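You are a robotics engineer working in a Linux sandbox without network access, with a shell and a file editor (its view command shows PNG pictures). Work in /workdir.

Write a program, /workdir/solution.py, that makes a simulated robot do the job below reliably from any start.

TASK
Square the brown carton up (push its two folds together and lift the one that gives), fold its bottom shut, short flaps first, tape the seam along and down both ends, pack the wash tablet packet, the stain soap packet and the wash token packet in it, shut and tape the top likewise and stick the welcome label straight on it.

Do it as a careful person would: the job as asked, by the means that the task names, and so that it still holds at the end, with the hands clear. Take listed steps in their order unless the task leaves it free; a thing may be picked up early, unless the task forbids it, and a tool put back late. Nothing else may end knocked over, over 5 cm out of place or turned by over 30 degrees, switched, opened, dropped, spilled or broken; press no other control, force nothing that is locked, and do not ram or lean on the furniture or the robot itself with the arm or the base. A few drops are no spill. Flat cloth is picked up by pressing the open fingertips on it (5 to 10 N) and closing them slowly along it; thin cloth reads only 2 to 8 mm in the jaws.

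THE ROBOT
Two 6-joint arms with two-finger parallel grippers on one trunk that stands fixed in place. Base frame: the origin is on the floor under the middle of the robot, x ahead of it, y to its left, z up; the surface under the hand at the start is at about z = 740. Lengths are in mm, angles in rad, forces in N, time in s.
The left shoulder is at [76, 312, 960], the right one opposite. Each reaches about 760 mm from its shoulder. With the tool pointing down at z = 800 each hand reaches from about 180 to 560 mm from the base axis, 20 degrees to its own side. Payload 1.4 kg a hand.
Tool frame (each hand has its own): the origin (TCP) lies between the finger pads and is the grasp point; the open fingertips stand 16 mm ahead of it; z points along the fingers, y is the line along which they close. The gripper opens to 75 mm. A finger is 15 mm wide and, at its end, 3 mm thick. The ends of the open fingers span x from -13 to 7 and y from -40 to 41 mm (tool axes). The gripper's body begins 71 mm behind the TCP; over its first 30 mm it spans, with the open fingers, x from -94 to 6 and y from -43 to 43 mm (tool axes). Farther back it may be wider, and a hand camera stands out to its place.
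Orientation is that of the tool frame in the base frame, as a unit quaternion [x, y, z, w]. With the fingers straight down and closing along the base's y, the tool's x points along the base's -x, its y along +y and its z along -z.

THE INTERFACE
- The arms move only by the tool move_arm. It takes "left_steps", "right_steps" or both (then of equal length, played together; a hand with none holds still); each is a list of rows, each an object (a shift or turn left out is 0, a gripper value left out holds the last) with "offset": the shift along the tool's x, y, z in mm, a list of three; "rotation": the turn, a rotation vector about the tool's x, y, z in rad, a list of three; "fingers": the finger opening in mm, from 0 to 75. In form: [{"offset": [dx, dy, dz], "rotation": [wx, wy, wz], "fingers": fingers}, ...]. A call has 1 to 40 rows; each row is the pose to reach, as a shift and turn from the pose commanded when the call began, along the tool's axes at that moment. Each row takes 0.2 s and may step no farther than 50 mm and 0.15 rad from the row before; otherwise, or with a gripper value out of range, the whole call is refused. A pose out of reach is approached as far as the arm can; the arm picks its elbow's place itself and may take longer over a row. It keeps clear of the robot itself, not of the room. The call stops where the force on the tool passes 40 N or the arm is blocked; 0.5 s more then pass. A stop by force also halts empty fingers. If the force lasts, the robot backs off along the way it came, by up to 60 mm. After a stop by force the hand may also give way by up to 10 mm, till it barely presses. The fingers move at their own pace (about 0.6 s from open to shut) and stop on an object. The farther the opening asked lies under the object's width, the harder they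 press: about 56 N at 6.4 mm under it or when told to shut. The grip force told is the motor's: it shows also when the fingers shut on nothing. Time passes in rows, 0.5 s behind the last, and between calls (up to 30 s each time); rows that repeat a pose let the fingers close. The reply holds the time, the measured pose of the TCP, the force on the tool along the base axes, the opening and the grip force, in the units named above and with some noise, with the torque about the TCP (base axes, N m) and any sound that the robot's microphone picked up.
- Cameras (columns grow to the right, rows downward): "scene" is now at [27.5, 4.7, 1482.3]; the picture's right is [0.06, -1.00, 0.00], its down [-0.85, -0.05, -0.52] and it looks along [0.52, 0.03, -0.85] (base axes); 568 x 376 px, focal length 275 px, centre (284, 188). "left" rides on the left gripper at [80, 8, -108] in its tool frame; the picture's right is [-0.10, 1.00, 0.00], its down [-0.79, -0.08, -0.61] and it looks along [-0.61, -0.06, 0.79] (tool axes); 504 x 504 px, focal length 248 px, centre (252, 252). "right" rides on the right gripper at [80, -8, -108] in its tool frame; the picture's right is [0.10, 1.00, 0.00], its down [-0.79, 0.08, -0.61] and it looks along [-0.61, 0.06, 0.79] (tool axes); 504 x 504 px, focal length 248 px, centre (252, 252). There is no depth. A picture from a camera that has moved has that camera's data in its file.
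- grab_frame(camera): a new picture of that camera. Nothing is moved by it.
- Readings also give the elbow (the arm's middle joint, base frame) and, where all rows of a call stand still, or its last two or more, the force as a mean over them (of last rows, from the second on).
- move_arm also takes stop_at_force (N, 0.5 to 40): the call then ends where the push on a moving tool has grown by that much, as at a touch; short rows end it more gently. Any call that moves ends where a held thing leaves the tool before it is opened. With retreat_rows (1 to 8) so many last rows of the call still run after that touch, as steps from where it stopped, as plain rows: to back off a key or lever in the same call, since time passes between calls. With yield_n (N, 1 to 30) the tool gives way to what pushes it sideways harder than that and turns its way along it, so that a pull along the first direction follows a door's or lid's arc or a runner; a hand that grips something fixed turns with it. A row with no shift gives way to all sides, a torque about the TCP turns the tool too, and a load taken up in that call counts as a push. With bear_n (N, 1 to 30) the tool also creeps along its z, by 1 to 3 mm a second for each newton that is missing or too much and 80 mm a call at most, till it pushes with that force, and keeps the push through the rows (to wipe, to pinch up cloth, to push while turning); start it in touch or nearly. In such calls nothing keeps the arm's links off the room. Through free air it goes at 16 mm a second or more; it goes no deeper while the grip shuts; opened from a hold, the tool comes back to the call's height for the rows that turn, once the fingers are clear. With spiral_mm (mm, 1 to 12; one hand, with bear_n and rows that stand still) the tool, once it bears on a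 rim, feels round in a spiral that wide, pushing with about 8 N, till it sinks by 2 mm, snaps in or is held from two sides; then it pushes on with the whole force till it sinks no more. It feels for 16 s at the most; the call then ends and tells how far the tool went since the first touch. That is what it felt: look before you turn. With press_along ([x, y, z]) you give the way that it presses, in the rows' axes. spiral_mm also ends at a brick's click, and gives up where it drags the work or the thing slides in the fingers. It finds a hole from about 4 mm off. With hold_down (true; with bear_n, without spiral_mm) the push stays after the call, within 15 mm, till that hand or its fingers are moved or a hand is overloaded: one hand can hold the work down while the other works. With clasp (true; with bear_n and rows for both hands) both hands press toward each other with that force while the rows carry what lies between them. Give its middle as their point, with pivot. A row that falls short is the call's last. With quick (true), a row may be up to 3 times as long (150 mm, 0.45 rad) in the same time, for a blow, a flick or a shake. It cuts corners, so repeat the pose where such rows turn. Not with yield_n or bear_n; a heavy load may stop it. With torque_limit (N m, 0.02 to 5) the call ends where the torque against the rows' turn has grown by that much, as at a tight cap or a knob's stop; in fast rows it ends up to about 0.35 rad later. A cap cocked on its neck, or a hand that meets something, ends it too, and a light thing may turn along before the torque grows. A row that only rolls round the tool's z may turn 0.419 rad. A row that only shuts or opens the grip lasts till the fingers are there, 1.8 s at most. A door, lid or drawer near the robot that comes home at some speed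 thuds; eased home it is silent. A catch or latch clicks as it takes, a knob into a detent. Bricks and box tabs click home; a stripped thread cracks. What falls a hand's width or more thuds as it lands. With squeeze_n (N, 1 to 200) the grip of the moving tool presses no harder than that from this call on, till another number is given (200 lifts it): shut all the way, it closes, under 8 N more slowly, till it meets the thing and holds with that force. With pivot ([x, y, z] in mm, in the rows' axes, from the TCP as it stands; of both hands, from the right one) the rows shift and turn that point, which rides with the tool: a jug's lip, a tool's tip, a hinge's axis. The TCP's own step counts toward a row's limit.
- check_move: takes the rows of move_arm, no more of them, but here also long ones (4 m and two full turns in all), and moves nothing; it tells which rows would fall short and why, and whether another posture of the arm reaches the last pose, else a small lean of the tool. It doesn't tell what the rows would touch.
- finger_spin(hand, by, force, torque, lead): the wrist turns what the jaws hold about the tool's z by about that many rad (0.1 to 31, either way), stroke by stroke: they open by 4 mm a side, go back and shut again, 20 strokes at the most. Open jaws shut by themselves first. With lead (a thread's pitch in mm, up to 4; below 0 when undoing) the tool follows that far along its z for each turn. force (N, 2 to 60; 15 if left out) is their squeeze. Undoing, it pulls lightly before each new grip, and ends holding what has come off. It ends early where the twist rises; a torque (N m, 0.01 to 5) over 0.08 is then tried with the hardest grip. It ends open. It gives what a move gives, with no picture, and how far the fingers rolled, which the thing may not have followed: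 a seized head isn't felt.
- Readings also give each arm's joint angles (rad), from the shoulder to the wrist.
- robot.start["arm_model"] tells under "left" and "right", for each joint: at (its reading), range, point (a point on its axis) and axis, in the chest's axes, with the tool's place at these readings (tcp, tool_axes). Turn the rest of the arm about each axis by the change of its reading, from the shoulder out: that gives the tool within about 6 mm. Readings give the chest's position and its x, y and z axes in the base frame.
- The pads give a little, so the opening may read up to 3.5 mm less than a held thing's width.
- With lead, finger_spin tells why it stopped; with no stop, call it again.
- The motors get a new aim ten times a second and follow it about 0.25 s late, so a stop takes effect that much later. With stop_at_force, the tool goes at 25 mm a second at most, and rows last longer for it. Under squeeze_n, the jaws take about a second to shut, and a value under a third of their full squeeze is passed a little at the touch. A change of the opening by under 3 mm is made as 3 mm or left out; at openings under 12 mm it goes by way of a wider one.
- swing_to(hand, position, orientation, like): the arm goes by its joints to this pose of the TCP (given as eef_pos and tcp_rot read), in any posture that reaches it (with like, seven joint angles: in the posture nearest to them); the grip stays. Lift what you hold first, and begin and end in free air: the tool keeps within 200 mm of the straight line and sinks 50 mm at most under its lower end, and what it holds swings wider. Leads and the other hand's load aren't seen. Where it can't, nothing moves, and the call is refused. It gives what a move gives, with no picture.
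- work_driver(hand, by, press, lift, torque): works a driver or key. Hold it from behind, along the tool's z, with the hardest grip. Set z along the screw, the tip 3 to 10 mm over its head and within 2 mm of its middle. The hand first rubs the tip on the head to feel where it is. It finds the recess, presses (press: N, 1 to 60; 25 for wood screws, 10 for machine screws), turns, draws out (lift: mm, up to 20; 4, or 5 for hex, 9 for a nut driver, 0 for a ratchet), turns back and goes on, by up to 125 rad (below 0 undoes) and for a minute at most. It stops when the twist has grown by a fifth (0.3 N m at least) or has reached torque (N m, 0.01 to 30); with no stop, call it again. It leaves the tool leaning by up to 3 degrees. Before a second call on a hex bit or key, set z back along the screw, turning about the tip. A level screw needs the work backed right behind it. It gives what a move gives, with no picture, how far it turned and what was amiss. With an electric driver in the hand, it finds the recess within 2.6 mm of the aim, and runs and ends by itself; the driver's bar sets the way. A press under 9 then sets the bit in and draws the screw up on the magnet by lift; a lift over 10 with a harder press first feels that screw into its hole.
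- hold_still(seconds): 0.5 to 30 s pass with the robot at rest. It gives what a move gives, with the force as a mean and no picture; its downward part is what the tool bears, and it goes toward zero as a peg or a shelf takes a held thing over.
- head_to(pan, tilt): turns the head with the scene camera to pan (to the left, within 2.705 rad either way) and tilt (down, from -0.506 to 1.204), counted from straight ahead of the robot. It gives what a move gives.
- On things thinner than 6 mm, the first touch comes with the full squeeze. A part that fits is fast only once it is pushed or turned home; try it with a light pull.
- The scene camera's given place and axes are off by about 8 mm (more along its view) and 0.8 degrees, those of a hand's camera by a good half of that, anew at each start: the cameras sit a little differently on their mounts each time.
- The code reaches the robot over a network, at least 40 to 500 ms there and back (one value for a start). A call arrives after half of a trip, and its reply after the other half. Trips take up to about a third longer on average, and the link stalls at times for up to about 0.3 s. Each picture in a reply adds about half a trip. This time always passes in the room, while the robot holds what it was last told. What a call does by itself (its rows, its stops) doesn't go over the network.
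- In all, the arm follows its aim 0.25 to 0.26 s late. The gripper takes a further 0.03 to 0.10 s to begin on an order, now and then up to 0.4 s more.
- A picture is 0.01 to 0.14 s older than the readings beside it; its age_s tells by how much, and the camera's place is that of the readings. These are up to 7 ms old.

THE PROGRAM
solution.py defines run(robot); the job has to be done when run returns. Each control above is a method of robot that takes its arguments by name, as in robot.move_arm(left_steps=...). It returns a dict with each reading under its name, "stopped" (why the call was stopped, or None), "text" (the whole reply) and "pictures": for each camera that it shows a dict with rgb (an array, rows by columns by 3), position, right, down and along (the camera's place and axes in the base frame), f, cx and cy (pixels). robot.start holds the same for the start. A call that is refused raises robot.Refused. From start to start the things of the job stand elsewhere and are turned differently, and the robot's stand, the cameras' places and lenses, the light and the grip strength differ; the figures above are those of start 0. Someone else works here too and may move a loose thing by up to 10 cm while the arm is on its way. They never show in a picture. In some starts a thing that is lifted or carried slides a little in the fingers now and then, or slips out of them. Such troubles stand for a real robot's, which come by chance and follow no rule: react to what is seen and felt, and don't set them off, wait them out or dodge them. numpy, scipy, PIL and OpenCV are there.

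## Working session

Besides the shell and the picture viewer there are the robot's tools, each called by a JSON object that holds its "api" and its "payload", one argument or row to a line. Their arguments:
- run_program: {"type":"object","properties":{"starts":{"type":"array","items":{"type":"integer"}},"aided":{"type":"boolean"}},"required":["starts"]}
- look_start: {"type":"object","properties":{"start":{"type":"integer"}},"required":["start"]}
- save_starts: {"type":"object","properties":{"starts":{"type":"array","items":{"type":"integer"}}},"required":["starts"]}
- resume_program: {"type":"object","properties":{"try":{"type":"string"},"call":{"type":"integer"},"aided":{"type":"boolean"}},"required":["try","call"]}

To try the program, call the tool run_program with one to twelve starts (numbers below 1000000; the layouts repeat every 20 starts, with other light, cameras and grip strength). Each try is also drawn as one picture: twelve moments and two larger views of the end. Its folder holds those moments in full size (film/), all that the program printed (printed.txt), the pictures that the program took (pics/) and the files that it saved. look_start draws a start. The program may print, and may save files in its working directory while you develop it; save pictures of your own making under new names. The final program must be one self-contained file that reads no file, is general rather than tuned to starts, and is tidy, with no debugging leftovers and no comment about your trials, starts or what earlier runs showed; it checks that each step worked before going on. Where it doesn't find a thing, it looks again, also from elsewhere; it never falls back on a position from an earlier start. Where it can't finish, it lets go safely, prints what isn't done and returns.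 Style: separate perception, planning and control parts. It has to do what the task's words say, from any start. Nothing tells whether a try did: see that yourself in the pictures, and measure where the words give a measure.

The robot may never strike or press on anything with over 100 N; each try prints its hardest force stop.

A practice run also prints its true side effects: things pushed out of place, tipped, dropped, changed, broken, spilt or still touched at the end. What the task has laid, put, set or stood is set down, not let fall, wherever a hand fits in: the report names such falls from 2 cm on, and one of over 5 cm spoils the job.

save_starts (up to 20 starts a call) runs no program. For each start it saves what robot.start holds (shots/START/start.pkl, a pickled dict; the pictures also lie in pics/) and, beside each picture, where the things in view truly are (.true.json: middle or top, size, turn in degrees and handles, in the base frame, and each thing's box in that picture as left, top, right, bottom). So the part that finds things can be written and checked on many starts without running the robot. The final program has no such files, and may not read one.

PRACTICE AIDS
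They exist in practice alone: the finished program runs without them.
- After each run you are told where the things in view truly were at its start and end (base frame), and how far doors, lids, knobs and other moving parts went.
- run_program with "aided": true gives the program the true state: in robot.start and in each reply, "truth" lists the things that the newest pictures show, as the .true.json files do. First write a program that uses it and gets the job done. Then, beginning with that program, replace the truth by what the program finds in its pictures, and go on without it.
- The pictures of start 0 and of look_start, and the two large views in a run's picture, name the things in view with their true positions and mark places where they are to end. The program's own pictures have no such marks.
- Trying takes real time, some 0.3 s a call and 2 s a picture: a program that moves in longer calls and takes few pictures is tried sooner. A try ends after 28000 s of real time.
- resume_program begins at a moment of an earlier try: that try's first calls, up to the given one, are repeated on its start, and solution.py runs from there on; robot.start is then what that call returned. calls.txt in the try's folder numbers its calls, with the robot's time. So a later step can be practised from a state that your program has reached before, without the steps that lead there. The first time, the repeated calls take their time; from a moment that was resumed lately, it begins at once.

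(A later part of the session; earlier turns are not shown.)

```bash
cd /workdir; ls; wc -l src/* dev/*.py dev/old/*; cat src/a_geometry.py src/b_arm.py src/c_things.py
```

```text
__pycache__
dev
pics
runs
shots
solution.py
src
start0
    142 src/a_geometry.py
    112 src/b_arm.py
     38 src/c_things.py
    171 src/d_outlines.py
     90 src/e_calibration.py
    145 src/h_planning.py
    154 src/m_control.py
     25 dev/base.py
      7 dev/crop.py
     70 dev/dbg.py
     12 dev/k1.py
     24 dev/lay.py
     13 dev/mont.py
     15 dev/x1.py
     99 dev/old/dbg.py
     25 dev/old/e1.py
     33 dev/old/e2.py
     33 dev/old/e3.py
     30 dev/old/e4.py
     29 dev/old/e5.py
      5 dev/old/e6.py
     22 dev/old/e7.py
     24 dev/old/e8.py
     12 dev/old/fitk.py
     20 dev/old/k1.py
     22 dev/old/k2.py
     12 dev/old/k3.py
     42 dev/old/k4.py
     63 dev/old/k5.py
     78 dev/old/k6.py
     16 dev/old/k7.py
     11 dev/old/k8.py
     16 dev/old/kin0.py
     75 dev/old/lib0.py
    142 dev/old/lib1.py
      7 dev/old/q.py
      0 dev/old/src
     15 dev/old/t.py
     23 dev/old/x1.py
     35 dev/old/x2.py
     24 dev/old/x3.py
     39 dev/old/x4.py
     51 dev/old/x5.py
    101 dev/old/x6.py
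    112 dev/old/x7.py
     86 dev/old/y0.py
   2320 total
"""Make up a flat carton, pack three packets in it, tape it shut and label it.

The file has four parts: models (geometry, arms, things), perception, planning and control, and the job itself.
Lengths are in mm, forces in N; poses are 4 x 4 matrices in the base frame unless said otherwise.
"""
import copy
import itertools

import cv2
import numpy as np
from scipy import ndimage, optimize
from scipy.spatial.transform import Rotation

# ======================================================================================================================
# Models: geometry
# ======================================================================================================================

EX, EY, EZ = np.eye(3)
DEG = np.pi / 180


class Trouble(Exception):
    """A step could not be done."""


def unit(v):
    v = np.asarray(v, float)
    return v / np.linalg.norm(v, axis=-1, keepdims=True)


def wrap(angle, period=2 * np.pi):
    return (angle + period / 2) % period - period / 2


def shift(x, y=None, z=None):
    """Pose that only shifts; takes one vector (or an array of them) or three numbers."""
    p = np.asarray(x, float) if y is None else np.stack(np.broadcast_arrays(x, y, z), -1)
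    T = np.tile(np.eye(4), p.shape[:-1] + (1, 1))
    T[..., :3, 3] = p
    return T


def turn(axis, angle):
    """Pose that only turns, about an axis through the origin; the angle may be an array."""
    v = np.asarray(axis, float) * np.asarray(angle, float)[..., None]
    T = np.tile(np.eye(4), v.shape[:-1] + (1, 1))
    T[..., :3, :3] = Rotation.from_rotvec(v.reshape(-1, 3)).as_matrix().reshape(v.shape + (3,))
    return T


def frame(origin, z, x):
    """Pose with its z along z and its x as near to x as it can be."""
    z = unit(z)
    x = unit(x - z * np.sum(x * z, -1, keepdims=True))
    origin, x, z = np.broadcast_arrays(np.asarray(origin, float), x, z)
    T = shift(origin)
    T[..., :3, :3] = np.stack([x, np.cross(z, x), z], -1)
    return T


def flat_pose(x, y, z, yaw):
    return shift(x, y, z) @ turn(EZ, yaw)


def twist(x):
    """Pose from a shift and a rotation vector."""
    return shift(x[:3]) @ turn(x[3:6], 1.0)


def inv(T):
    return np.linalg.inv(T)


def place(T):
    return T[..., :3, 3]


def yaw_of(T):
    return np.arctan2(T[..., 1, 0], T[..., 0, 0])


def moved_to(T, p):
    return shift(np.asarray(p, float) - place(T)) @ T


def carry(T, points):
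    """Points given in the frame T, in the frame that T is given in."""
    points = np.asarray(points, float)
    if points.ndim == 1:
        return T[..., :3, :3] @ points + place(T)
    return points @ np.swapaxes(T[..., :3, :3], -1, -2) + T[..., None, :3, 3]


def rotvec(T):
    R = T[..., :3, :3]
    return Rotation.from_matrix(R.reshape(-1, 3, 3)).as_rotvec().reshape(R.shape[:-1])


def blend(A, B, u):
    """The poses at the fractions u of the straight way from A to B."""
    u = np.asarray(u, float)
    T = A @ turn(rotvec(inv(A) @ B), u)
    return moved_to(T, place(A) + u[..., None] * (place(B) - place(A)))


def gap_between(A, B):
    """Distance and angle between two poses."""
    return np.linalg.norm(place(A) - place(B), axis=-1), np.linalg.norm(rotvec(inv(A) @ B), axis=-1)


class Block:
    """A box-shaped solid with its middle at a pose."""

    def __init__(self, pose, size, name=""):
        self.pose, self.half, self.name = pose, np.asarray(size, float) / 2, name

    def carried(self, T):
        return Block(T @ self.pose, 2 * self.half, self.name)

    def grown(self, by):
        return Block(self.pose, 2 * (self.half + by), self.name)

    def distance(self, points):
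        d = np.abs((points - place(self.pose)) @ self.pose[:3, :3]) - self.half
        return np.linalg.norm(np.maximum(d, 0), axis=-1) + np.minimum(d.max(-1), 0)

    def corners(self):
        return carry(self.pose, np.array(list(itertools.product((-1, 1), repeat=3))) * self.half)

    def balls(self, spacing=25):
        """Rows of x, y, z, radius that sample the surface."""
        lines = [np.linspace(-h, h, int(2 * h / spacing) + 2) for h in self.half]
        p = np.stack(np.meshgrid(*lines), -1).reshape(-1, 3)
        p = p[(np.abs(p) > self.half - 1e-6).any(1)]
        return np.c_[carry(self.pose, p), np.zeros(len(p))]


def carry_balls(T, balls):
    p = carry(T, balls[:, :3])
    return np.concatenate([p, np.broadcast_to(balls[:, 3:], p.shape[:-1] + (1,))], -1)


# ======================================================================================================================
# Models: the arms
# ======================================================================================================================

DOWN = turn(EY, np.pi)
TIP = shift(0, 0, 16)                       # the fingertips in the tool frame
WRIST = np.array([-44, 0, -166.3])          # where the last two axes meet, in the tool frame
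UPPER_ARM, FOREARM, FOREARM_BEND, WRIST_LINK = 264.0, np.hypot(245, 60), np.arctan2(60, 245), 74.0
JOINT_LOW = np.array([-2.583, -1.536, 0.035, -1.536, 0.035, -2.059])
JOINT_HIGH = np.array([3.019, 2.059, 3.054, 1.536, 3.107, 2.059])
JOINT_STIFFNESS = np.array([80, 80, 80, 10, 10, 10]) * 1000.0      # N mm / rad
OPEN = 75.0


def joint_margin(q):
    """How far (rad) a posture is from the joints' stops and from the stretched elbow; negative if beyond."""
    return np.minimum(np.minimum(q - JOINT_LOW, JOINT_HIGH - q).min(-1), (q[..., 2] - FOREARM_BEND - 0.25) / 2)


def finger_balls(opening):
    """Points on the two wedge-shaped fingers, in the tool frame."""
    level, back, thick = [-45, -42, -32, -27, -20, -5, 16], [-98, -98, -68, -58, -45, -28, -7], [36, 34, 28, 25, 20, 10, 3]
    rows = []
    for z in (16, 8, 0, -8, -17, -26, -34, -42):
        x0, t = np.interp(z, level, back), np.interp(z, level, thick)
        for x in np.linspace(x0, 7, int((7 - x0) / 20) + 2):
            rows += [(x, s * (opening / 2 + y), z, 0) for s in (-1, 1) for y in ((0, t) if opening > 8 else (t,))]
    return np.array(rows)


class Arm:
    """One arm: where its links lie for given joint readings, and what is known of its present state."""

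    def __init__(self, name):
        self.name, self.side = name, 1 if name == "left" else -1
        self.base, self.zero = shift(60, 300 * self.side, 960), np.zeros(6)     # zero: true joint angles less readings
        self.camera = np.eye(4)                                                 # the hand's camera in the tool frame
        self.q, self.width, self.load = np.zeros(6), OPEN, np.zeros((0, 4))     # load: what it holds, as balls
        self.other = None

    def links(self, q):
        """Frames at the six joints and at the TCP."""
        s, q = self.side, np.moveaxis(q + self.zero, -1, 0)
        steps = [self.base @ turn(EZ, -s * q[0]), shift(20, 0, 0) @ turn(EY, q[1]),
                 shift(0, 0, UPPER_ARM) @ turn(EY, q[2] - np.pi / 2), shift(245, 0, 60) @ turn(EY, q[3] - np.pi / 2),
                 shift(0, 0, -WRIST_LINK) @ turn(EX, s * (q[4] - np.pi / 2)), turn(EZ, s * q[5]), DOWN @ shift(-WRIST)]
        return list(itertools.accumulate(steps, np.matmul))

    def pose(self, q=None):
        return self.links(self.q if q is None else q)[-1]

    def tip(self):
        return place(self.pose() @ TIP)

    def joints(self, T):
        """Joint readings for tool poses; the elbow is stretched where the arm is too short."""
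        T = inv(self.base) @ T
        w = carry(T, WRIST)
        azimuth = np.arctan2(w[..., 1], w[..., 0])
        R = turn(EZ, -azimuth) @ T @ DOWN
        sway = np.arcsin(np.clip(-R[..., 1, 2], -1, 1))
        pitch, roll = np.arctan2(R[..., 0, 2], R[..., 2, 2]), np.arctan2(R[..., 1, 0], R[..., 1, 1])
        out = np.hypot(w[..., 0], w[..., 1]) - 20 + WRIST_LINK * np.sin(pitch)
        up = w[..., 2] + WRIST_LINK * np.cos(pitch)
        bend = np.arccos(np.clip((out ** 2 + up ** 2 - UPPER_ARM ** 2 - FOREARM ** 2) / (2 * UPPER_ARM * FOREARM), -1, 1))
        shoulder = np.arctan2(out, up) - np.arctan2(FOREARM * np.sin(bend), UPPER_ARM + FOREARM * np.cos(bend))
        elbow, s = bend + FOREARM_BEND, self.side
        return np.stack([-s * azimuth, shoulder, elbow, wrap(pitch + np.pi - shoulder - elbow),
                         s * sway + np.pi / 2, s * roll], -1) - self.zero

    def margin(self, T):
        return joint_margin(self.joints(T))

    def strain(self, q, force, at):
        """By how much the soft joints give while the tool point `at` exerts the force."""
        links, s = self.links(q), self.side
        axes = np.stack([L[..., :3, :3] @ a for L, a in zip(links, [-s * EZ, EY, EY, EY, s * EX, s * EZ])], -2)
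        levers = carry(links[6], at)[..., None, :] - np.stack([place(L) for L in links[:6]], -2)
        return np.sum(axes * np.cross(levers, np.asarray(force, float)[..., None, :]), -1) / JOINT_STIFFNESS

    def pressing(self, T, force, at=place(TIP)):
        """The command under which the arm rests at T while its tool point `at` exerts the force."""
        q = self.joints(T)
        return self.pose(q + self.strain(q, force, at))

    def hand_balls(self, opening=None):
        """Fingers, rack, motor, camera and load as rows of x, y, z, radius in the tool frame."""
        opening = self.width if opening is None else opening
        half = 31 + 0.375 * opening
        rack = [(x, y, -58, 16) for x in np.linspace(-82, -9, 4) for y in np.linspace(-half, half, 5)]
        body = [(x, y, -86, 16) for x in (-78, -44, -10) for y in (-26, 0, 26)]
        motor = [(-44, 0, z, 31) for z in np.linspace(-100, -170, 4)]
        camera = [(x, 8 * self.side, z, r) for x, z, r in ((84, -120, 22), (56, -112, 14), (32, -104, 14), (10, -100, 14))]
        return np.r_[finger_balls(opening), rack + body + motor + camera, self.load]

    def balls(self, q=None, hand=None):
        """Hand, wrist and forearm in a posture, as balls in the base frame."""
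        links = self.links(self.q if q is None else q)
        forearm = np.array([(x, 0, 60 * min(1, x / 70), 36) for x in (0, 60, 120, 180, 245)])
        wrist = np.array([(0, 0, 0, 42), (35, 0, -40, 34), (50, 0, -74, 33), (78, 0, -74, 33)], float)
        return np.concatenate([carry_balls(links[6], self.hand_balls() if hand is None else hand),
                               carry_balls(links[3], wrist), carry_balls(links[2], forearm)], -2)

    def hiding(self):
        """Balls that cover all of the arm that may be in a camera's way."""
        links, balls = self.links(self.q), self.balls()
        upper = np.array([(0, 0, z, 44) for z in np.linspace(-20, UPPER_ARM, 8)])
        fore = np.array([(x, 0, 60 * min(1, x / 70), 40) for x in (30, 90, 150, 210)])
        balls[:, 3] = np.maximum(balls[:, 3] + 4, 11)
        return np.r_[balls, carry_balls(links[1], upper), carry_balls(links[2], fore)]


# ======================================================================================================================
# Models: the things of the job
# ======================================================================================================================

TABLE = 740.0
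LONG, SHORT, BOARD, FLAP = 220.0, 150.0, 3.0, 75.0          # the carton's walls and flaps
LONG_HINGE, SHORT_HINGE = 50.7, 46.7                        # the flaps' creases, from the middle of the walls
ON_FLAPS, ON_BOTTOM = LONG_HINGE + FLAP + 0.7, LONG_HINGE + 2.0     # height of the middle of a standing carton


def carton_blocks(pose, corner=np.pi / 2, upper=(0, 0), lower=(0, 0)):
    """Walls and flaps of the carton, whose frame has x along the seam and z along the tube.

    `corner` is the angle between its walls; `upper` and `lower` tell how far the (long, short) flaps are folded in.
    """
    c, s = SHORT / 2 * np.cos(corner), SHORT / 2 * np.sin(corner)
    folds = np.array([[-LONG / 2 - c, s, 0], [LONG / 2 - c, s, 0], [LONG / 2 + c, -s, 0], [-LONG / 2 + c, -s, 0]])
    blocks = []
    for i in range(4):
        a, b = folds[i], folds[(i + 1) % 4]
        length, hinge = np.linalg.norm(b - a), (LONG_HINGE, SHORT_HINGE)[i % 2]
        wall = pose @ frame((a + b) / 2, EZ, b - a) @ shift(0, BOARD / 2, 0)
        blocks.append(Block(wall, (length, BOARD, 2 * hinge), "carton wall %d" % i))
        for up, angles, end in ((1, upper, "upper"), (-1, lower, "lower")):
            flap = wall @ shift(0, 0, up * hinge) @ turn(EX, up * angles[i % 2]) @ shift(0, 0, up * (FLAP / 2 + 0.7))
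            blocks.append(Block(flap, (length - 6, BOARD, FLAP), "carton %s %s flap" % (end, ("long", "short")[i % 2])))
    return blocks


# The tape gun's frame lies at the middle of its outline: x toward the head, y toward the side of the roll.
ROLLER, ROLLER_RADIUS = np.array([135, -48, 0.0]), 14.0
GUN_BLOCKS = [Block(shift(-93, -18, 0), (120, 22, 30), "gun handle"), Block(shift(25, 10, 0), (100, 100, 56), "gun roll"),
              Block(shift(110, -32, 0), (78, 60, 58), "gun head")]
GUN_BALLS = np.array([(x, -18, 0, 17) for x in (-140, -110, -80)]
                     + [(25 + 28 * np.cos(a), 10 + 28 * np.sin(a), 0, 30) for a in np.arange(8) * np.pi / 4]
                     + [(x, y, z, 14) for x, y in ((135, -48), (112, -24), (85, -40), (85, -5)) for z in (-15, 15)])

wc: dev/old/src: Is a directory
```

```bash
cd /workdir; cat src/d_outlines.py src/e_calibration.py
```

```text
# ======================================================================================================================
# Perception: fitting outlines to pictures
# ======================================================================================================================


def tone(rgb):
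    """Brightness, redness and yellowness on scales that light and shade only shift."""
    r, g, b = np.moveaxis(np.log(rgb + 12), -1, 0)
    return np.stack([0.2 * (r + g + b), r - g, g - b], -1)


class View:
    """A picture, the pose of its camera (x right, y down, z along) and the robot's parts that may hide things."""

    def __init__(self, picture, pose, hiding):
        self.pose = pose
        self.hiding = hiding[np.linalg.norm(hiding[:, :3] - place(pose), axis=1) > hiding[:, 3] + 25]
        self.f, self.centre = picture["f"], np.array([picture["cx"], picture["cy"]]) - 0.5
        self.raw = np.ascontiguousarray(picture["rgb"], np.uint8)
        self.rgb = cv2.GaussianBlur(self.raw.astype(np.float32), (0, 0), 0.7)
        self.size = np.array(self.rgb.shape[1::-1])

    def project(self, points, pose=None):
        p = carry(inv(self.pose if pose is None else pose), points)
        return self.f * p[..., :2] / np.maximum(p[..., 2:], 1.0) + self.centre

    def rays(self, pixels):
        pixels = np.asarray(pixels, float)
        return np.concatenate([(pixels - self.centre) / self.f, np.ones_like(pixels[..., :1])], -1)

    def on_level(self, pixels, z):
        """Where the rays through pixels meet a level plane."""
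        rays = self.rays(pixels) @ self.pose[:3, :3].T
        return place(self.pose) + rays * (z - self.pose[2, 3]) / np.minimum(rays[..., 2:], -1e-3)

    def hidden(self):
        """Mask of the pixels that the robot may cover."""
        mask = np.zeros(self.size[::-1], np.uint8)
        p = carry(inv(self.pose), self.hiding[:, :3])
        for pixel, ball, radius in zip(self.project(self.hiding[:, :3]), p, self.hiding[:, 3]):
            if ball[2] > radius and np.abs(pixel).max() < 2000:
                size = self.f * radius / ball[2] * (np.linalg.norm(ball) / ball[2]) ** 0.5
                cv2.circle(mask, pixel.round().astype(int).tolist(), int(size), 1, -1)
        return mask > 0

    def sample(self, image, pixels):
        uv = np.asarray(pixels, np.float32).reshape(len(pixels), -1, 2)
        found = cv2.remap(np.asarray(image, np.float32), uv[..., 0], uv[..., 1], cv2.INTER_LINEAR, borderMode=cv2.BORDER_REPLICATE)
        return found.reshape(np.shape(pixels)[:-1] + image.shape[2:])

    def shows(self, points, blocks=(), pose=None, border=4):
        """Which points lie in the picture, hidden neither by the robot nor by the blocks."""
        pose = self.pose if pose is None else pose
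        uv, eye = self.project(points, pose), place(pose)
        seen = ((uv > border) & (uv < self.size - border)).all(-1) & ((points - eye) @ pose[:3, 2] > 20)
        reach = np.linalg.norm(points - eye, axis=-1)
        balls = carry(pose @ inv(self.pose), self.hiding[:, :3]) - eye
        depth = unit(points - eye) @ balls.T
        seen &= ~(((balls ** 2).sum(1) - depth ** 2 < self.hiding[:, 3] ** 2) & (depth > 0) & (depth < reach[:, None])).any(1)
        return seen & ~pierced(blocks, eye, points, 1 - 1.0 / reach)


def pierced(blocks, eye, points, until):
    """Which of the rays from the eye toward the points enter a block before the fraction `until` of their way."""
    hit = np.zeros(len(points), bool)
    for block in blocks:
        start, way = carry(inv(block.pose), eye), (points - eye) @ block.pose[:3, :3] + 1e-9
        half = np.maximum(block.half - 0.1, 0.05)
        a, b = (-half - start) / way, (half - start) / way
        enter, leave = np.minimum(a, b).max(1), np.maximum(a, b).min(1)
        hit |= (enter < leave) & (enter < until) & (leave > 0)
    return hit


def rim_points(block, eye, spacing):
    """Points on the edges that outline a block as seen from the eye, and the ways of those edges, in its own frame."""
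    eye, points, ways = carry(inv(block.pose), eye), [], []
    for a in range(3):
        b, c = (a + 1) % 3, (a + 2) % 3
        count = int(2 * block.half[a] / spacing)
        for s, t in itertools.product((-1, 1), repeat=2):
            if count and (s * eye[b] > block.half[b]) != (t * eye[c] > block.half[c]):
                p = np.zeros((count, 3))
                p[:, a] = (np.arange(count) + 0.5 - count / 2) * 2 * block.half[a] / count
                p[:, b], p[:, c] = s * block.half[b], t * block.half[c]
                points.append(p)
                ways.append(np.tile(np.eye(3)[a], (count, 1)))
    return (np.concatenate(points), np.concatenate(ways)) if points else (np.zeros((0, 3)),) * 2


class Outline:
    """Sample points on the visible edges of blocks in one view, and how edge-like the picture is across each."""

    def __init__(self, view, pose, blocks, behind, reach, spacing=6.0):
        self.view, eye = view, place(pose)
        rims = [rim_points(b, eye, max(4.0, spacing * np.linalg.norm(place(b.pose) - eye) / view.f)) for b in blocks]
        self.owner = np.concatenate([np.full(len(p), i) for i, (p, _) in enumerate(rims)])
        self.local, ways = (np.concatenate(part) for part in zip(*rims))
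        poses = np.array([b.pose for b in blocks])[self.owner]
        points, ways = self.points(blocks), np.einsum("nij,nj->ni", poses[:, :3, :3], ways)
        out = unit(np.cross(points - eye, ways))
        out *= np.sign(np.sum(out * (points - place(poses)), 1))[:, None]
        keep = view.shows(points, list(blocks) + list(behind), pose)
        self.owner, self.local, points, ways, out = (a[keep] for a in (self.owner, self.local, points, ways, out))
        self.pixels = view.project(points, pose)
        along = unit(view.project(points + ways, pose) - self.pixels + 1e-9)
        self.normals = along[:, ::-1] * [1, -1]
        self.normals *= np.sign(np.sum(self.normals * (view.project(points + out, pose) - self.pixels), 1))[:, None]
        self.free = ~pierced(blocks, eye, points + 5 * out, 1.6)
        self.at = self.likely = np.zeros((0, 2 * reach + 1))
        if keep.any():
            steps = np.arange(-reach - 2, reach + 3)[:, None] * self.normals[:, None]
            rgb = np.mean([view.sample(view.rgb, (self.pixels + k * along)[:, None] + steps) for k in (-1.5, 0, 1.5)], 0)
            slope = np.linalg.norm(rgb[:, 2:] - rgb[:, :-2], axis=-1)
            before, here, after = slope[:, :-2], slope[:, 1:-1], slope[:, 2:]
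            peak = (here >= before) & (here > after) & (here > 4)
            self.at = np.arange(-reach, reach + 1) + peak * (after - before) / (2 * np.maximum(2 * here - before - after, 1e-6))
            inner, outer = tone(rgb[:, :-4]), tone(rgb[:, 4:])
            contrast = np.sum((inner - outer) ** 2, -1)
            self.likely = peak * contrast / (contrast + 0.2 ** 2)

    def points(self, blocks):
        poses = np.array([b.pose for b in blocks])[self.owner]
        return np.einsum("nij,nj->ni", poses[:, :3, :3], self.local) + place(poses)

    def offsets(self, blocks, pose):
        """How far the samples move across their edges when blocks and camera take other poses."""
        return np.sum((self.view.project(self.points(blocks), pose) - self.pixels) * self.normals, 1)


def fit_outline(views, model, spread, start=None, behind=(), rounds=4, tries=400):
    """Find the numbers x for which the edges of model(x) = (blocks, camera poses) lie on edges in the views.

    x is expected within `spread` of zero. Returns x, its information matrix and the share of the outline that was found.
    """
    spread = np.asarray(spread, float)
    x = np.zeros(len(spread)) if start is None else start / spread
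    rng = np.random.default_rng(0)
    for n in range(rounds):
        searching = n == 0 and tries > 0
        reach = 40 if searching else 12 if n == 1 else 6
        blocks, poses = model(x * spread)
        outlines = [Outline(v, T, blocks, behind, reach) for v, T in zip(views, poses)]
        likely, at = np.concatenate([o.likely for o in outlines]), np.concatenate([o.at for o in outlines])
        if len(at) < 8:
            return x * spread, np.diag(spread ** -2), 0.0
        weight = np.where(np.concatenate([o.free for o in outlines]), 1.0, 0.35)
        J = []
        for dx in 0.01 * np.eye(len(x)):
            blocks, poses = model((x + dx) * spread)
            J.append(100 * np.concatenate([o.offsets(blocks, T) for o, T in zip(outlines, poses)]))
        J = np.array(J).T
        best = np.argsort(-likely, 1)[:, :7 if searching else 3]
        likely, at = np.take_along_axis(likely, best, 1), np.take_along_axis(at, best, 1)
        steps = np.r_[np.zeros((1, len(x))), rng.normal(size=(tries if searching else 0, len(x))) - x]
        for blur in (6, 4, 3, 2, 1.5, 1) if searching else (3, 2, 1.2, 0.8, 0.8)[max(0, n - 1):]:
            for _ in range(3):
                miss = at - (steps @ J.T)[..., None]
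                match = likely * np.exp(-0.5 * (miss / blur) ** 2)
                share = match / (match.sum(-1, keepdims=True) + 0.15) * weight[:, None] / (4 * blur ** 2)
                H = (J.T * share.sum(-1)[:, None, :]) @ J + np.eye(len(x))
                pull = (share * miss).sum(-1) @ J - (x + steps)
                steps = steps + np.linalg.solve(H, pull[..., None])[..., 0]
            score = match.max(-1) @ weight - ((x + steps) ** 2).sum(1)
            order = np.argsort(-score)[:max(1, len(steps) // 3)]
            steps, H, match = steps[order], H[order], match[order]
        x = x + steps[0]
    found = (match[0].max(-1) > 0.15) @ weight / weight.sum()
    return x * spread, H[0] / np.outer(spread, spread), found


# ======================================================================================================================
# Perception: calibrating arms and cameras against each other
# ======================================================================================================================

FINGER_APEX = np.array([[5.0, -39, 16], [5.0, 39, 16]])     # the corners of the open fingers that the camera sees uppermost
ARM_DOUBT = np.r_[12, 8, 5, 0.01, 0.012, 0.002, 0.02, 0.03, 0.04, 0.07, 0.04, 0.07, 4, 4, 4, 0.008, 0.008, 0.008]
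SCENE_DOUBT = np.r_[8, 8, 12, 0.015, 0.015, 0.015]


def told_pose(picture):
    return frame(picture["position"], np.array(picture["along"], float), np.array(picture["right"], float))


def adjusted(arm, errors):
    """The arm with other numbers for its base, its joints' zeros and its camera."""
    arm = copy.copy(arm)
    arm.base, arm.zero, arm.camera = arm.base @ twist(errors[:6]), arm.zero + errors[6:12], arm.camera @ twist(errors[12:])
    return arm


def features(view):
    """Rays (camera frame) and descriptors of the distinctive spots of a picture, leaving out the robot."""
    grey = cv2.cvtColor(view.raw, cv2.COLOR_RGB2GRAY)
    spots, words = cv2.SIFT_create(1500, contrastThreshold=0.02, enable_precise_upscale=True).detectAndCompute(
        grey, np.uint8(~view.hidden()))
    if len(spots) < 2:
        return np.zeros((2, 3)), np.zeros((2, 128))
    return view.rays(np.array([s.pt for s in spots])), np.sqrt(words / words.sum(1, keepdims=True))


def shared_spots(views):
    """For every spot that two views have in common: the two views' numbers and the two rays."""
    found, rows = [features(view) for view in views], []
    for i, j in itertools.combinations(range(len(views)), 2):
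        if np.linalg.norm(place(views[i].pose) - place(views[j].pose)) > 50:
            alike = found[i][1] @ found[j][1].T
            second, first = np.sqrt(np.maximum(2 - 2 * np.partition(alike, -2, 1)[:, -2:], 0)).T
            mate = alike.argmax(1)
            for k in np.flatnonzero((first < 0.75 * second) & (alike.argmax(0)[mate] == np.arange(len(mate)))):
                rows.append((i, j, found[i][0][k], found[j][0][mate[k]]))
    return [np.array(column) for column in zip(*rows)]


def finger_apexes(views, arm):
    """Pixels of the open fingers' ends: they stay put and grey while the coloured background changes."""
    colourful = np.sort([np.ptp(view.rgb, axis=-1) for view in views], 0)[len(views) // 2:].mean(0)
    expected = views[0].project(FINGER_APEX, arm.camera)
    found = []
    for u, v in expected.round().astype(int):
        patch = cv2.resize(colourful[v - 30:v + 31, u - 28:u + 29], None, fx=4, fy=4, interpolation=cv2.INTER_LINEAR)
        parts, _ = ndimage.label(patch < (np.percentile(patch[-20:], 10) + np.median(patch[:60])) / 2)
        rows, columns = np.nonzero(parts == np.bincount(parts[-1], minlength=2)[1:].argmax() + 1)
        top = rows.min() if len(rows) else 0
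        found.append(np.array([columns[rows < top + 16].mean() if len(rows) else 0, top]) / 4 - 0.4 + [u - 28, v - 30])
    return np.array(found)


def calibrate(scene_views, hand_views, postures):
    """Errors of the scene camera and of each arm that make the rays to all shared spots meet.

    `hand_views` and `postures` are lists by arm. Also returns the share of the spots that agree with the result.
    """
    arms = list(hand_views)
    views = scene_views + [view for arm in arms for view in hand_views[arm]]
    i, j, ray_i, ray_j = shared_spots(views)
    apexes = [finger_apexes(hand_views[arm], arm) for arm in arms]
    doubt = np.r_[SCENE_DOUBT, ARM_DOUBT, ARM_DOUBT]

    def misses(x):
        trial = [adjusted(arm, errors) for arm, errors in zip(arms, np.reshape(x[6:], (2, -1)))]
        poses = np.concatenate([[view.pose @ twist(x[:6]) for view in scene_views]]
                               + [new.pose(np.array(postures[arm])) @ new.camera for arm, new in zip(arms, trial)])
        a, b = np.einsum("nij,nj->ni", poses[i, :3, :3], ray_i), np.einsum("nij,nj->ni", poses[j, :3, :3], ray_j)
        between = unit(place(poses[j]) - place(poses[i]))
        skew = np.sum(np.cross(between, unit(a)) * unit(b), 1)
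        lever = np.hypot(np.linalg.norm(np.cross(between, unit(a)), axis=1), np.linalg.norm(np.cross(between, unit(b)), axis=1))
        tips = [views[-1].project(FINGER_APEX, new.camera) - seen for new, seen in zip(trial, apexes)]
        return np.r_[views[-1].f * skew / lever, np.ravel(tips)]

    x, trust = np.zeros(len(doubt)), np.r_[np.full(len(i), 0.05), np.full(8, TIPW)]
    for scale in (25, 15, 10, 6, 4, 2.5, 1.5, 1, 0.7, 0.5, 0.5, 0.5, 0.5):
        miss = misses(x * doubt)
        J = np.array([(misses((x + dx) * doubt) - miss) / 1e-3 for dx in 1e-3 * np.eye(len(x))]).T
        weight = trust / (np.r_[np.full(len(i), scale), np.full(8, max(scale, 1.5))] ** 2 + miss ** 2)
        x = x - np.linalg.solve(J.T * weight @ J + np.eye(len(x)), J.T @ (weight * miss) + x)
    x = x * doubt
    return twist(x[:6]), dict(zip(arms, np.reshape(x[6:], (2, -1)))), np.mean(np.abs(miss) < 1.5)


TIPW = 0.0
```

```bash
cd /workdir; cat src/h_planning.py src/m_control.py
```

```text
# ======================================================================================================================
# Planning
# ======================================================================================================================

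ROBOT_BLOCKS = [Block(shift(0, 0, 880), (290, 900, 40), "robot")] + [
    Block(shift(60, y, 950), (120, 120, 140), "robot") for y in (-300, 300)]
TABLE_BLOCK = Block(shift(700, 0, TABLE - 50), (1100, 2000, 100), "table")


class Scene:
    """What the arms must keep off: lists of blocks by the name of the thing."""

    def __init__(self):
        self.things = {"table": [TABLE_BLOCK], "robot": ROBOT_BLOCKS}

    def blocks(self, without=()):
        return [b for name, blocks in self.things.items() if name not in without for b in blocks]


def clearance(balls, blocks, other=None):
    """Least distance from each set of balls to the blocks and to the other balls."""
    least = np.full(balls.shape[:-2], 200.0)
    low, high = balls[..., :3].reshape(-1, 3).min(0) - 100, balls[..., :3].reshape(-1, 3).max(0) + 100
    for block in blocks:
        corners = block.corners()
        if (corners.max(0) > low).all() and (corners.min(0) < high).all():
            least = np.minimum(least, (block.distance(balls[..., :3]) - balls[..., 3]).min(-1))
    if other is not None:
        least = np.minimum(least, ball_gap(balls, other))
    return least


def ball_gap(a, b):
    p, q = a[..., :3], b[..., :3]
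    d2 = (p ** 2).sum(-1)[..., :, None] + (q ** 2).sum(-1)[..., None, :] - 2 * p @ np.swapaxes(q, -1, -2)
    return (np.sqrt(np.maximum(d2, 0)) - a[..., :, None, 3] - b[..., None, :, 3]).min((-1, -2))


def orientations(axis, cone, step=10 * DEG, rolls=24):
    """Tool orientations whose z lies within a cone round an axis, and the angle of each from that axis."""
    base = frame(np.zeros(3), axis, EX if abs(unit(axis)[0]) < 0.9 else EY)
    found, tilts = [], []
    for tilt in np.arange(0, cone + 1e-6, step):
        for way in np.linspace(0, 2 * np.pi, max(1, int(2 * np.pi * np.sin(tilt) / step)), endpoint=False):
            found.append(base @ turn((np.cos(way), np.sin(way), 0), tilt) @ turn(EZ, np.arange(rolls) * 2 * np.pi / rolls))
            tilts += [tilt] * rolls
    return np.concatenate(found), np.array(tilts)


def choose(arm, paths, cost, hand, blocks, other=None, room=15.0, keep=1):
    """Of candidate paths (candidates x poses), the one that is cheap, well within reach and clear of the blocks.

    Returns its index, its joint margin and its clearance; with keep > 1, a list of the best.
    """
    q = arm.joints(paths)
    margin = joint_margin(q).min(1)
    if q.shape[1] > 1:
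        margin[np.abs(np.diff(q, axis=1)).max((1, 2)) > 1.6] = -3
    bound = np.where(margin > 0.02, np.minimum(margin / 0.35, 1) - cost, -np.inf)
    order = np.argsort(-bound)[:np.isfinite(bound).sum()]
    scored = []
    for i in range(0, len(order), 32):
        batch = order[i:i + 32]
        if len(scored) >= keep and scored[keep - 1][0] >= bound[batch[0]]:
            break
        gap = clearance(arm.balls(q[batch], hand), blocks, other).min(1)
        score = bound[batch] - 2 * np.maximum(0, 1 - gap / room) ** 2 - 3 * (gap < 0)
        scored = sorted(scored + list(zip(score, batch, margin[batch], gap)), reverse=True)[:keep]
    if not scored:
        raise Trouble("the %s hand has no posture for the step" % arm.name)
    return scored[0][1:] if keep == 1 else [s[1:] for s in scored]


def route(arm, start, goal, hand, blocks, other, room=22.0):
    """Postures from start to goal between which straight joint moves keep clear."""
    ends = arm.balls(np.array([start, goal]), hand)
    end_gaps = clearance(ends, blocks, other)
    least_bend = min(FOREARM_BEND + 0.55, start[2], goal[2]) - 0.01

    def free(a, b):
        q = np.linspace(a, b, int(np.abs(b - a).max() / 0.035) + 2)
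        balls = arm.balls(q, hand)
        away = np.linalg.norm(balls[:, None, :, :3] - ends[..., :3], axis=-1).max(-1)
        need = np.minimum(room, (np.minimum(end_gaps, room) - 3 + 0.12 * away).min(1))
        return (clearance(balls, blocks, other) >= need).all() and (q[:, 2] > least_bend).all()

    def shortened(way):
        kept, i = [way[0]], 0
        while i < len(way) - 1:
            i = next(j for j in range(len(way) - 1, i, -1) if j == i + 1 or free(way[i], way[j]))
            kept.append(way[i])
        return kept

    def escapes(q):
        T = arm.pose(q)
        tries = [shift(0, 0, up) @ T @ shift(0, 0, -back) for up, back in
                 ((60, 0), (0, 50), (60, 50), (130, 0), (130, 70), (220, 60), (0, 120))]
        return [e for e in arm.joints(np.array(tries)) if joint_margin(e) > 0.02 and free(q, e)]

    if free(start, goal):
        return [start, goal]
    trees = [[[q]] + [[q, e] for e in escapes(q)] for q in (start, goal)]
    for a, b in sorted(itertools.product(*trees), key=lambda ab: np.abs(np.diff(ab[0] + ab[1][::-1], axis=0)).sum()):
        if free(a[-1], b[-1]):
            return shortened(a + b[::-1])
    rng = np.random.default_rng(0)
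    for n in range(500):
        grow, meet = trees[n % 2], trees[1 - n % 2]
        aim = np.clip(start + (goal - start) * rng.random() + rng.normal(size=6) * (0.25 + n / 800) - [0, 0.15, 0.1, 0, 0, 0],
                      JOINT_LOW + 0.1, JOINT_HIGH - 0.1)
        near = min(grow, key=lambda way: np.linalg.norm(way[-1] - aim))
        aim = near[-1] + (aim - near[-1]) * min(1, 0.6 / np.linalg.norm(aim - near[-1]))
        if free(near[-1], aim):
            grow.append(near + [aim])
            far = min(meet, key=lambda way: np.linalg.norm(way[-1] - aim))
            if free(aim, far[-1]):
                way = grow[-1] + far[::-1]
                return shortened(way[::-1] if n % 2 else way)
    raise Trouble("the %s arm finds no free way" % arm.name)


def rest_pose(arm):
    """Where a hand waits: beside the work and out of the scene camera's way."""
    return arm.pose(np.array([-0.85, -0.1, 1.65, 1.0, np.pi / 2, -0.3]) - arm.zero)


def view_axis(arm):
    """The middle of that part of a hand's picture which the fingers leave free, as a frame in the tool frame."""
    return arm.camera @ turn(EX, 22 * DEG)


def survey_postures(arm, scene, count=10):
    """Postures that differ as much as they can while the hand's camera looks at the table's middle."""
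    q = np.random.default_rng(1).uniform([-0.3, -0.6, 0.9, -1.0, 0.6, -1.8], [1.3, 1.0, 2.4, 1.35, 2.55, 1.8], (6000, 6))
    eyes = arm.pose(q) @ view_axis(arm)
    sight = np.array([500, 50 * arm.side, TABLE]) - place(eyes)
    far = np.linalg.norm(sight, axis=1)
    q = q[(np.sum(sight * eyes[:, :3, 2], 1) > 0.93 * far) & (far > 230) & (far < 480) & (-sight[:, 2] > 0.45 * far)]
    q = q[clearance(arm.balls(q), scene.blocks(), arm.other.balls()) > 65]
    picked = [q[np.linalg.norm(q - q.mean(0), axis=1).argmin()]]
    while len(picked) < count:
        picked.append(q[np.linalg.norm(q[:, None] - picked, axis=-1).min(1).argmax()])
    return sorted(picked, key=lambda posture: -posture[5] * arm.side)


# ======================================================================================================================
# Control
# ======================================================================================================================


class Control:
    """Moves the two arms and takes pictures. Poses are true ones; the robot is told them in its own terms."""

    def __init__(self, robot, scene):
        self.robot, self.scene = robot, scene
        self.left, self.right = self.arms = Arm("left"), Arm("right")
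        self.left.other, self.right.other = self.right, self.left
        self.nominal = {arm: Arm(arm.name) for arm in self.arms}    # the arms as the robot believes them to be
        self.scene_camera = np.eye(4)                               # true pose of the scene camera from its told pose
        self.unsure = set(self.arms)                                # arms whose command is known only roughly
        self.halted, self.sounds = None, []
        self.note(robot.start)
        self.told = {arm: self.read_joints(arm) for arm in self.arms}       # the postures last commanded
        for arm, nominal in self.nominal.items():
            arm.camera = nominal.camera = inv(nominal.pose(self.told[arm])) @ told_pose(robot.start["pictures"][arm.name])

    def note(self, reply):
        self.reply = reply
        self.sounds += [str(value) for key, value in reply.items() if "sound" in key]
        for arm in self.arms:
            arm.q, arm.width = self.read_joints(arm), reply[arm.name + "_width"]

    def read_joints(self, arm):
        T = shift(self.reply[arm.name + "_eef_pos"])
        T[:3, :3] = Rotation.from_quat(self.reply[arm.name + "_tcp_rot"]).as_matrix()
        return self.nominal[arm].joints(T)

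    def aim(self, arm):
        return arm.pose(self.told[arm])

    def view(self, arm=None):
        """A new picture of a hand's camera, or of the scene camera."""
        name = arm.name if arm else "scene"
        picture = self.robot.grab_frame(camera=name)["pictures"][name]
        pose = told_pose(picture) @ self.scene_camera
        if arm:
            arm.q = self.nominal[arm].joints(told_pose(picture) @ inv(self.nominal[arm].camera))
            pose = arm.pose() @ arm.camera
        return View(picture, pose, np.concatenate([a.hiding() for a in self.arms]))

    def play(self, rows, fingers=None, **options):
        """Send rows of poses ({arm: poses}, of equal length). False if the robot halted on the way.

        `fingers` gives for an arm an opening, or a first and a last one.
        """
        postures = {arm: arm.joints(poses) for arm, poses in rows.items()}
        count = len(next(iter(rows.values())))
        for first in range(0, count, 40):
            steps = {}
            for arm, q in postures.items():
                relative = inv(self.nominal[arm].pose(self.told[arm])) @ self.nominal[arm].pose(q[first:first + 40])
                steps[arm.name + "_steps"] = [dict(offset=p.tolist(), rotation=w.tolist())
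                                              for p, w in zip(place(relative), rotvec(relative))]
                if fingers and arm in fingers:
                    ramp = np.linspace(*np.broadcast_to(fingers[arm], 2), count + 1)[1 + first:]
                    for row, opening in zip(steps[arm.name + "_steps"], ramp):
                        row["fingers"] = float(opening)
            strain = {arm: self.told[arm] - arm.q for arm in rows}
            self.note(self.robot.move_arm(**steps, **options))
            self.halted = self.reply["stopped"] or next((key for key in self.reply if "out of reach" in key), None)
            if self.reply["stopped"]:
                self.told.update({arm: arm.q for arm in rows})
            elif self.halted:
                self.told.update({arm: arm.q + strain[arm] for arm in rows})
                self.unsure |= set(rows)
            if self.halted:
                return False
            self.told.update({arm: q[first:first + 40][-1] for arm, q in postures.items()})
        return True

    def follow(self, paths, step=20.0, spin=0.1, fingers=None, rest=0, **options):
        """Go straight from pose to pose ({arm: pose or poses}), the hands in step with each other."""
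        paths = {arm: np.r_[self.aim(arm)[None], np.reshape(path, (-1, 4, 4))] for arm, path in paths.items()}
        gaps = [gap_between(path[:-1], path[1:]) for path in paths.values()]
        time = np.r_[0, np.cumsum(np.max([np.maximum(d / step, a / spin) for d, a in gaps], 0) + 1e-6)]
        long = np.flatnonzero(np.diff(time) > 1)
        corners = np.unique(np.r_[0, long, long + 1, len(time) - 1])
        ticks = np.concatenate([np.linspace(time[a], time[b], int(np.ceil(time[b] - time[a])) + 1)[1:]
                                for a, b in zip(corners, corners[1:])] + [[time[-1]] * rest])
        at = np.interp(ticks, time, np.arange(len(time)))
        leg = np.minimum(at.astype(int), len(time) - 2)
        return self.play({arm: blend(path[leg], path[leg + 1], at - leg) for arm, path in paths.items()}, fingers, **options)

    def grip(self, arm, opening, **options):
        self.play({arm: self.aim(arm)[None]}, {arm: opening}, **options)
        return arm.width

    def restate(self, arm):
        """Tell a hand in free air its pose outright, if a call that fell short has left its command in doubt."""
        if arm in self.unsure:
            q = np.clip(self.told[arm], JOINT_LOW + 0.05, JOINT_HIGH - 0.05)
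            q[2] = max(q[2], FOREARM_BEND + 0.3)
            self.told[arm], T = q, self.nominal[arm].pose(q)
            self.note(self.robot.swing_to(hand=arm.name, position=place(T).tolist(), like=np.insert(q, 2, 0).tolist(),
                                          orientation=Rotation.from_matrix(T[:3, :3]).as_quat().tolist()))
            self.unsure.discard(arm)

    def travel(self, arm, goal, opening=None, without=(), step=40.0):
        """Bring a hand to a pose through free air, round whatever is in the way."""
        q = arm.joints(goal)
        if joint_margin(q) < -0.02:
            raise Trouble("a place is out of the %s hand's reach" % arm.name)
        hand = arm.hand_balls() if opening is None else np.r_[arm.hand_balls(max(opening, arm.width)), finger_balls(min(opening, arm.width))]
        for room in (22, 35, 50):
            self.restate(arm)
            way = route(arm, arm.q, q, hand, self.scene.blocks(without), arm.other.balls(), room)
            postures = [np.linspace(a, b, int(np.abs(b - a).max() / 0.05) + 2)[1:] for a, b in zip(way, way[1:])]
            if self.follow({arm: arm.pose(np.concatenate(postures))}, step, 0.13 * step / 40, None if opening is None else {arm: opening}):
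                return
        raise Trouble("the %s arm was stopped on its way: %s" % (arm.name, self.halted))

    def corrected(self, arm, goal, gain=1.0):
        """The command that should bring a hand to a pose under the load that it bears now."""
        q = self.told[arm] + gain * (arm.joints(goal) - arm.q)
        q[2] = max(q[2], FOREARM_BEND + 0.15)
        return arm.pose(np.clip(q, JOINT_LOW + 0.01, JOINT_HIGH - 0.01))

    def lag(self, arm):
        return np.linalg.norm(place(self.aim(arm) @ TIP) - arm.tip())

    def settle(self, goals, within=1.5):
        """Take up the sag and friction of the joints, so that the hands reach the given poses."""
        for _ in range(3):
            if all(np.linalg.norm(place(T @ TIP) - arm.tip()) < within for arm, T in goals.items()):
                break
            self.follow({arm: self.corrected(arm, T) for arm, T in goals.items()})

    def trace(self, paths, hold=None, stride=12.0, limit=75.0, point=place(TIP)):
        """Make the hands keep to their paths against a load, each step starting from where they have truly got.

        Hands in `hold` are kept at a pose meanwhile. Returns the way that is left when the load stops them.
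        """
        dense = {arm: np.concatenate([blend(a, b, np.linspace(0, 1, 20)) for a, b in zip(path, path[1:])])
                 for arm, path in paths.items()}
        spots = {arm: carry(path, point) for arm, path in dense.items()}
        way = np.r_[0, np.cumsum(np.max([np.linalg.norm(np.diff(p, axis=0), axis=1) for p in spots.values()], 0))]
        done = 0.0
        for _ in range(int(way[-1] / stride) * 2 + 8):
            window = np.flatnonzero((way >= done - stride) & (way <= done + 3 * stride))
            done = min(way[window[np.linalg.norm(p[window] - carry(arm.pose(), point), axis=1).argmin()]]
                       for arm, p in spots.items())
            if done > way[-1] - 3 or max(self.lag(arm) for arm in paths) > limit:
                break
            ahead = np.searchsorted(way, min(done + stride, way[-1]) - 1e-6)
            goals = {arm: path[ahead] for arm, path in dense.items()} | (hold or {})
            self.follow({arm: self.corrected(arm, T) for arm, T in goals.items()}, step=7)
        return way[-1] - done
```

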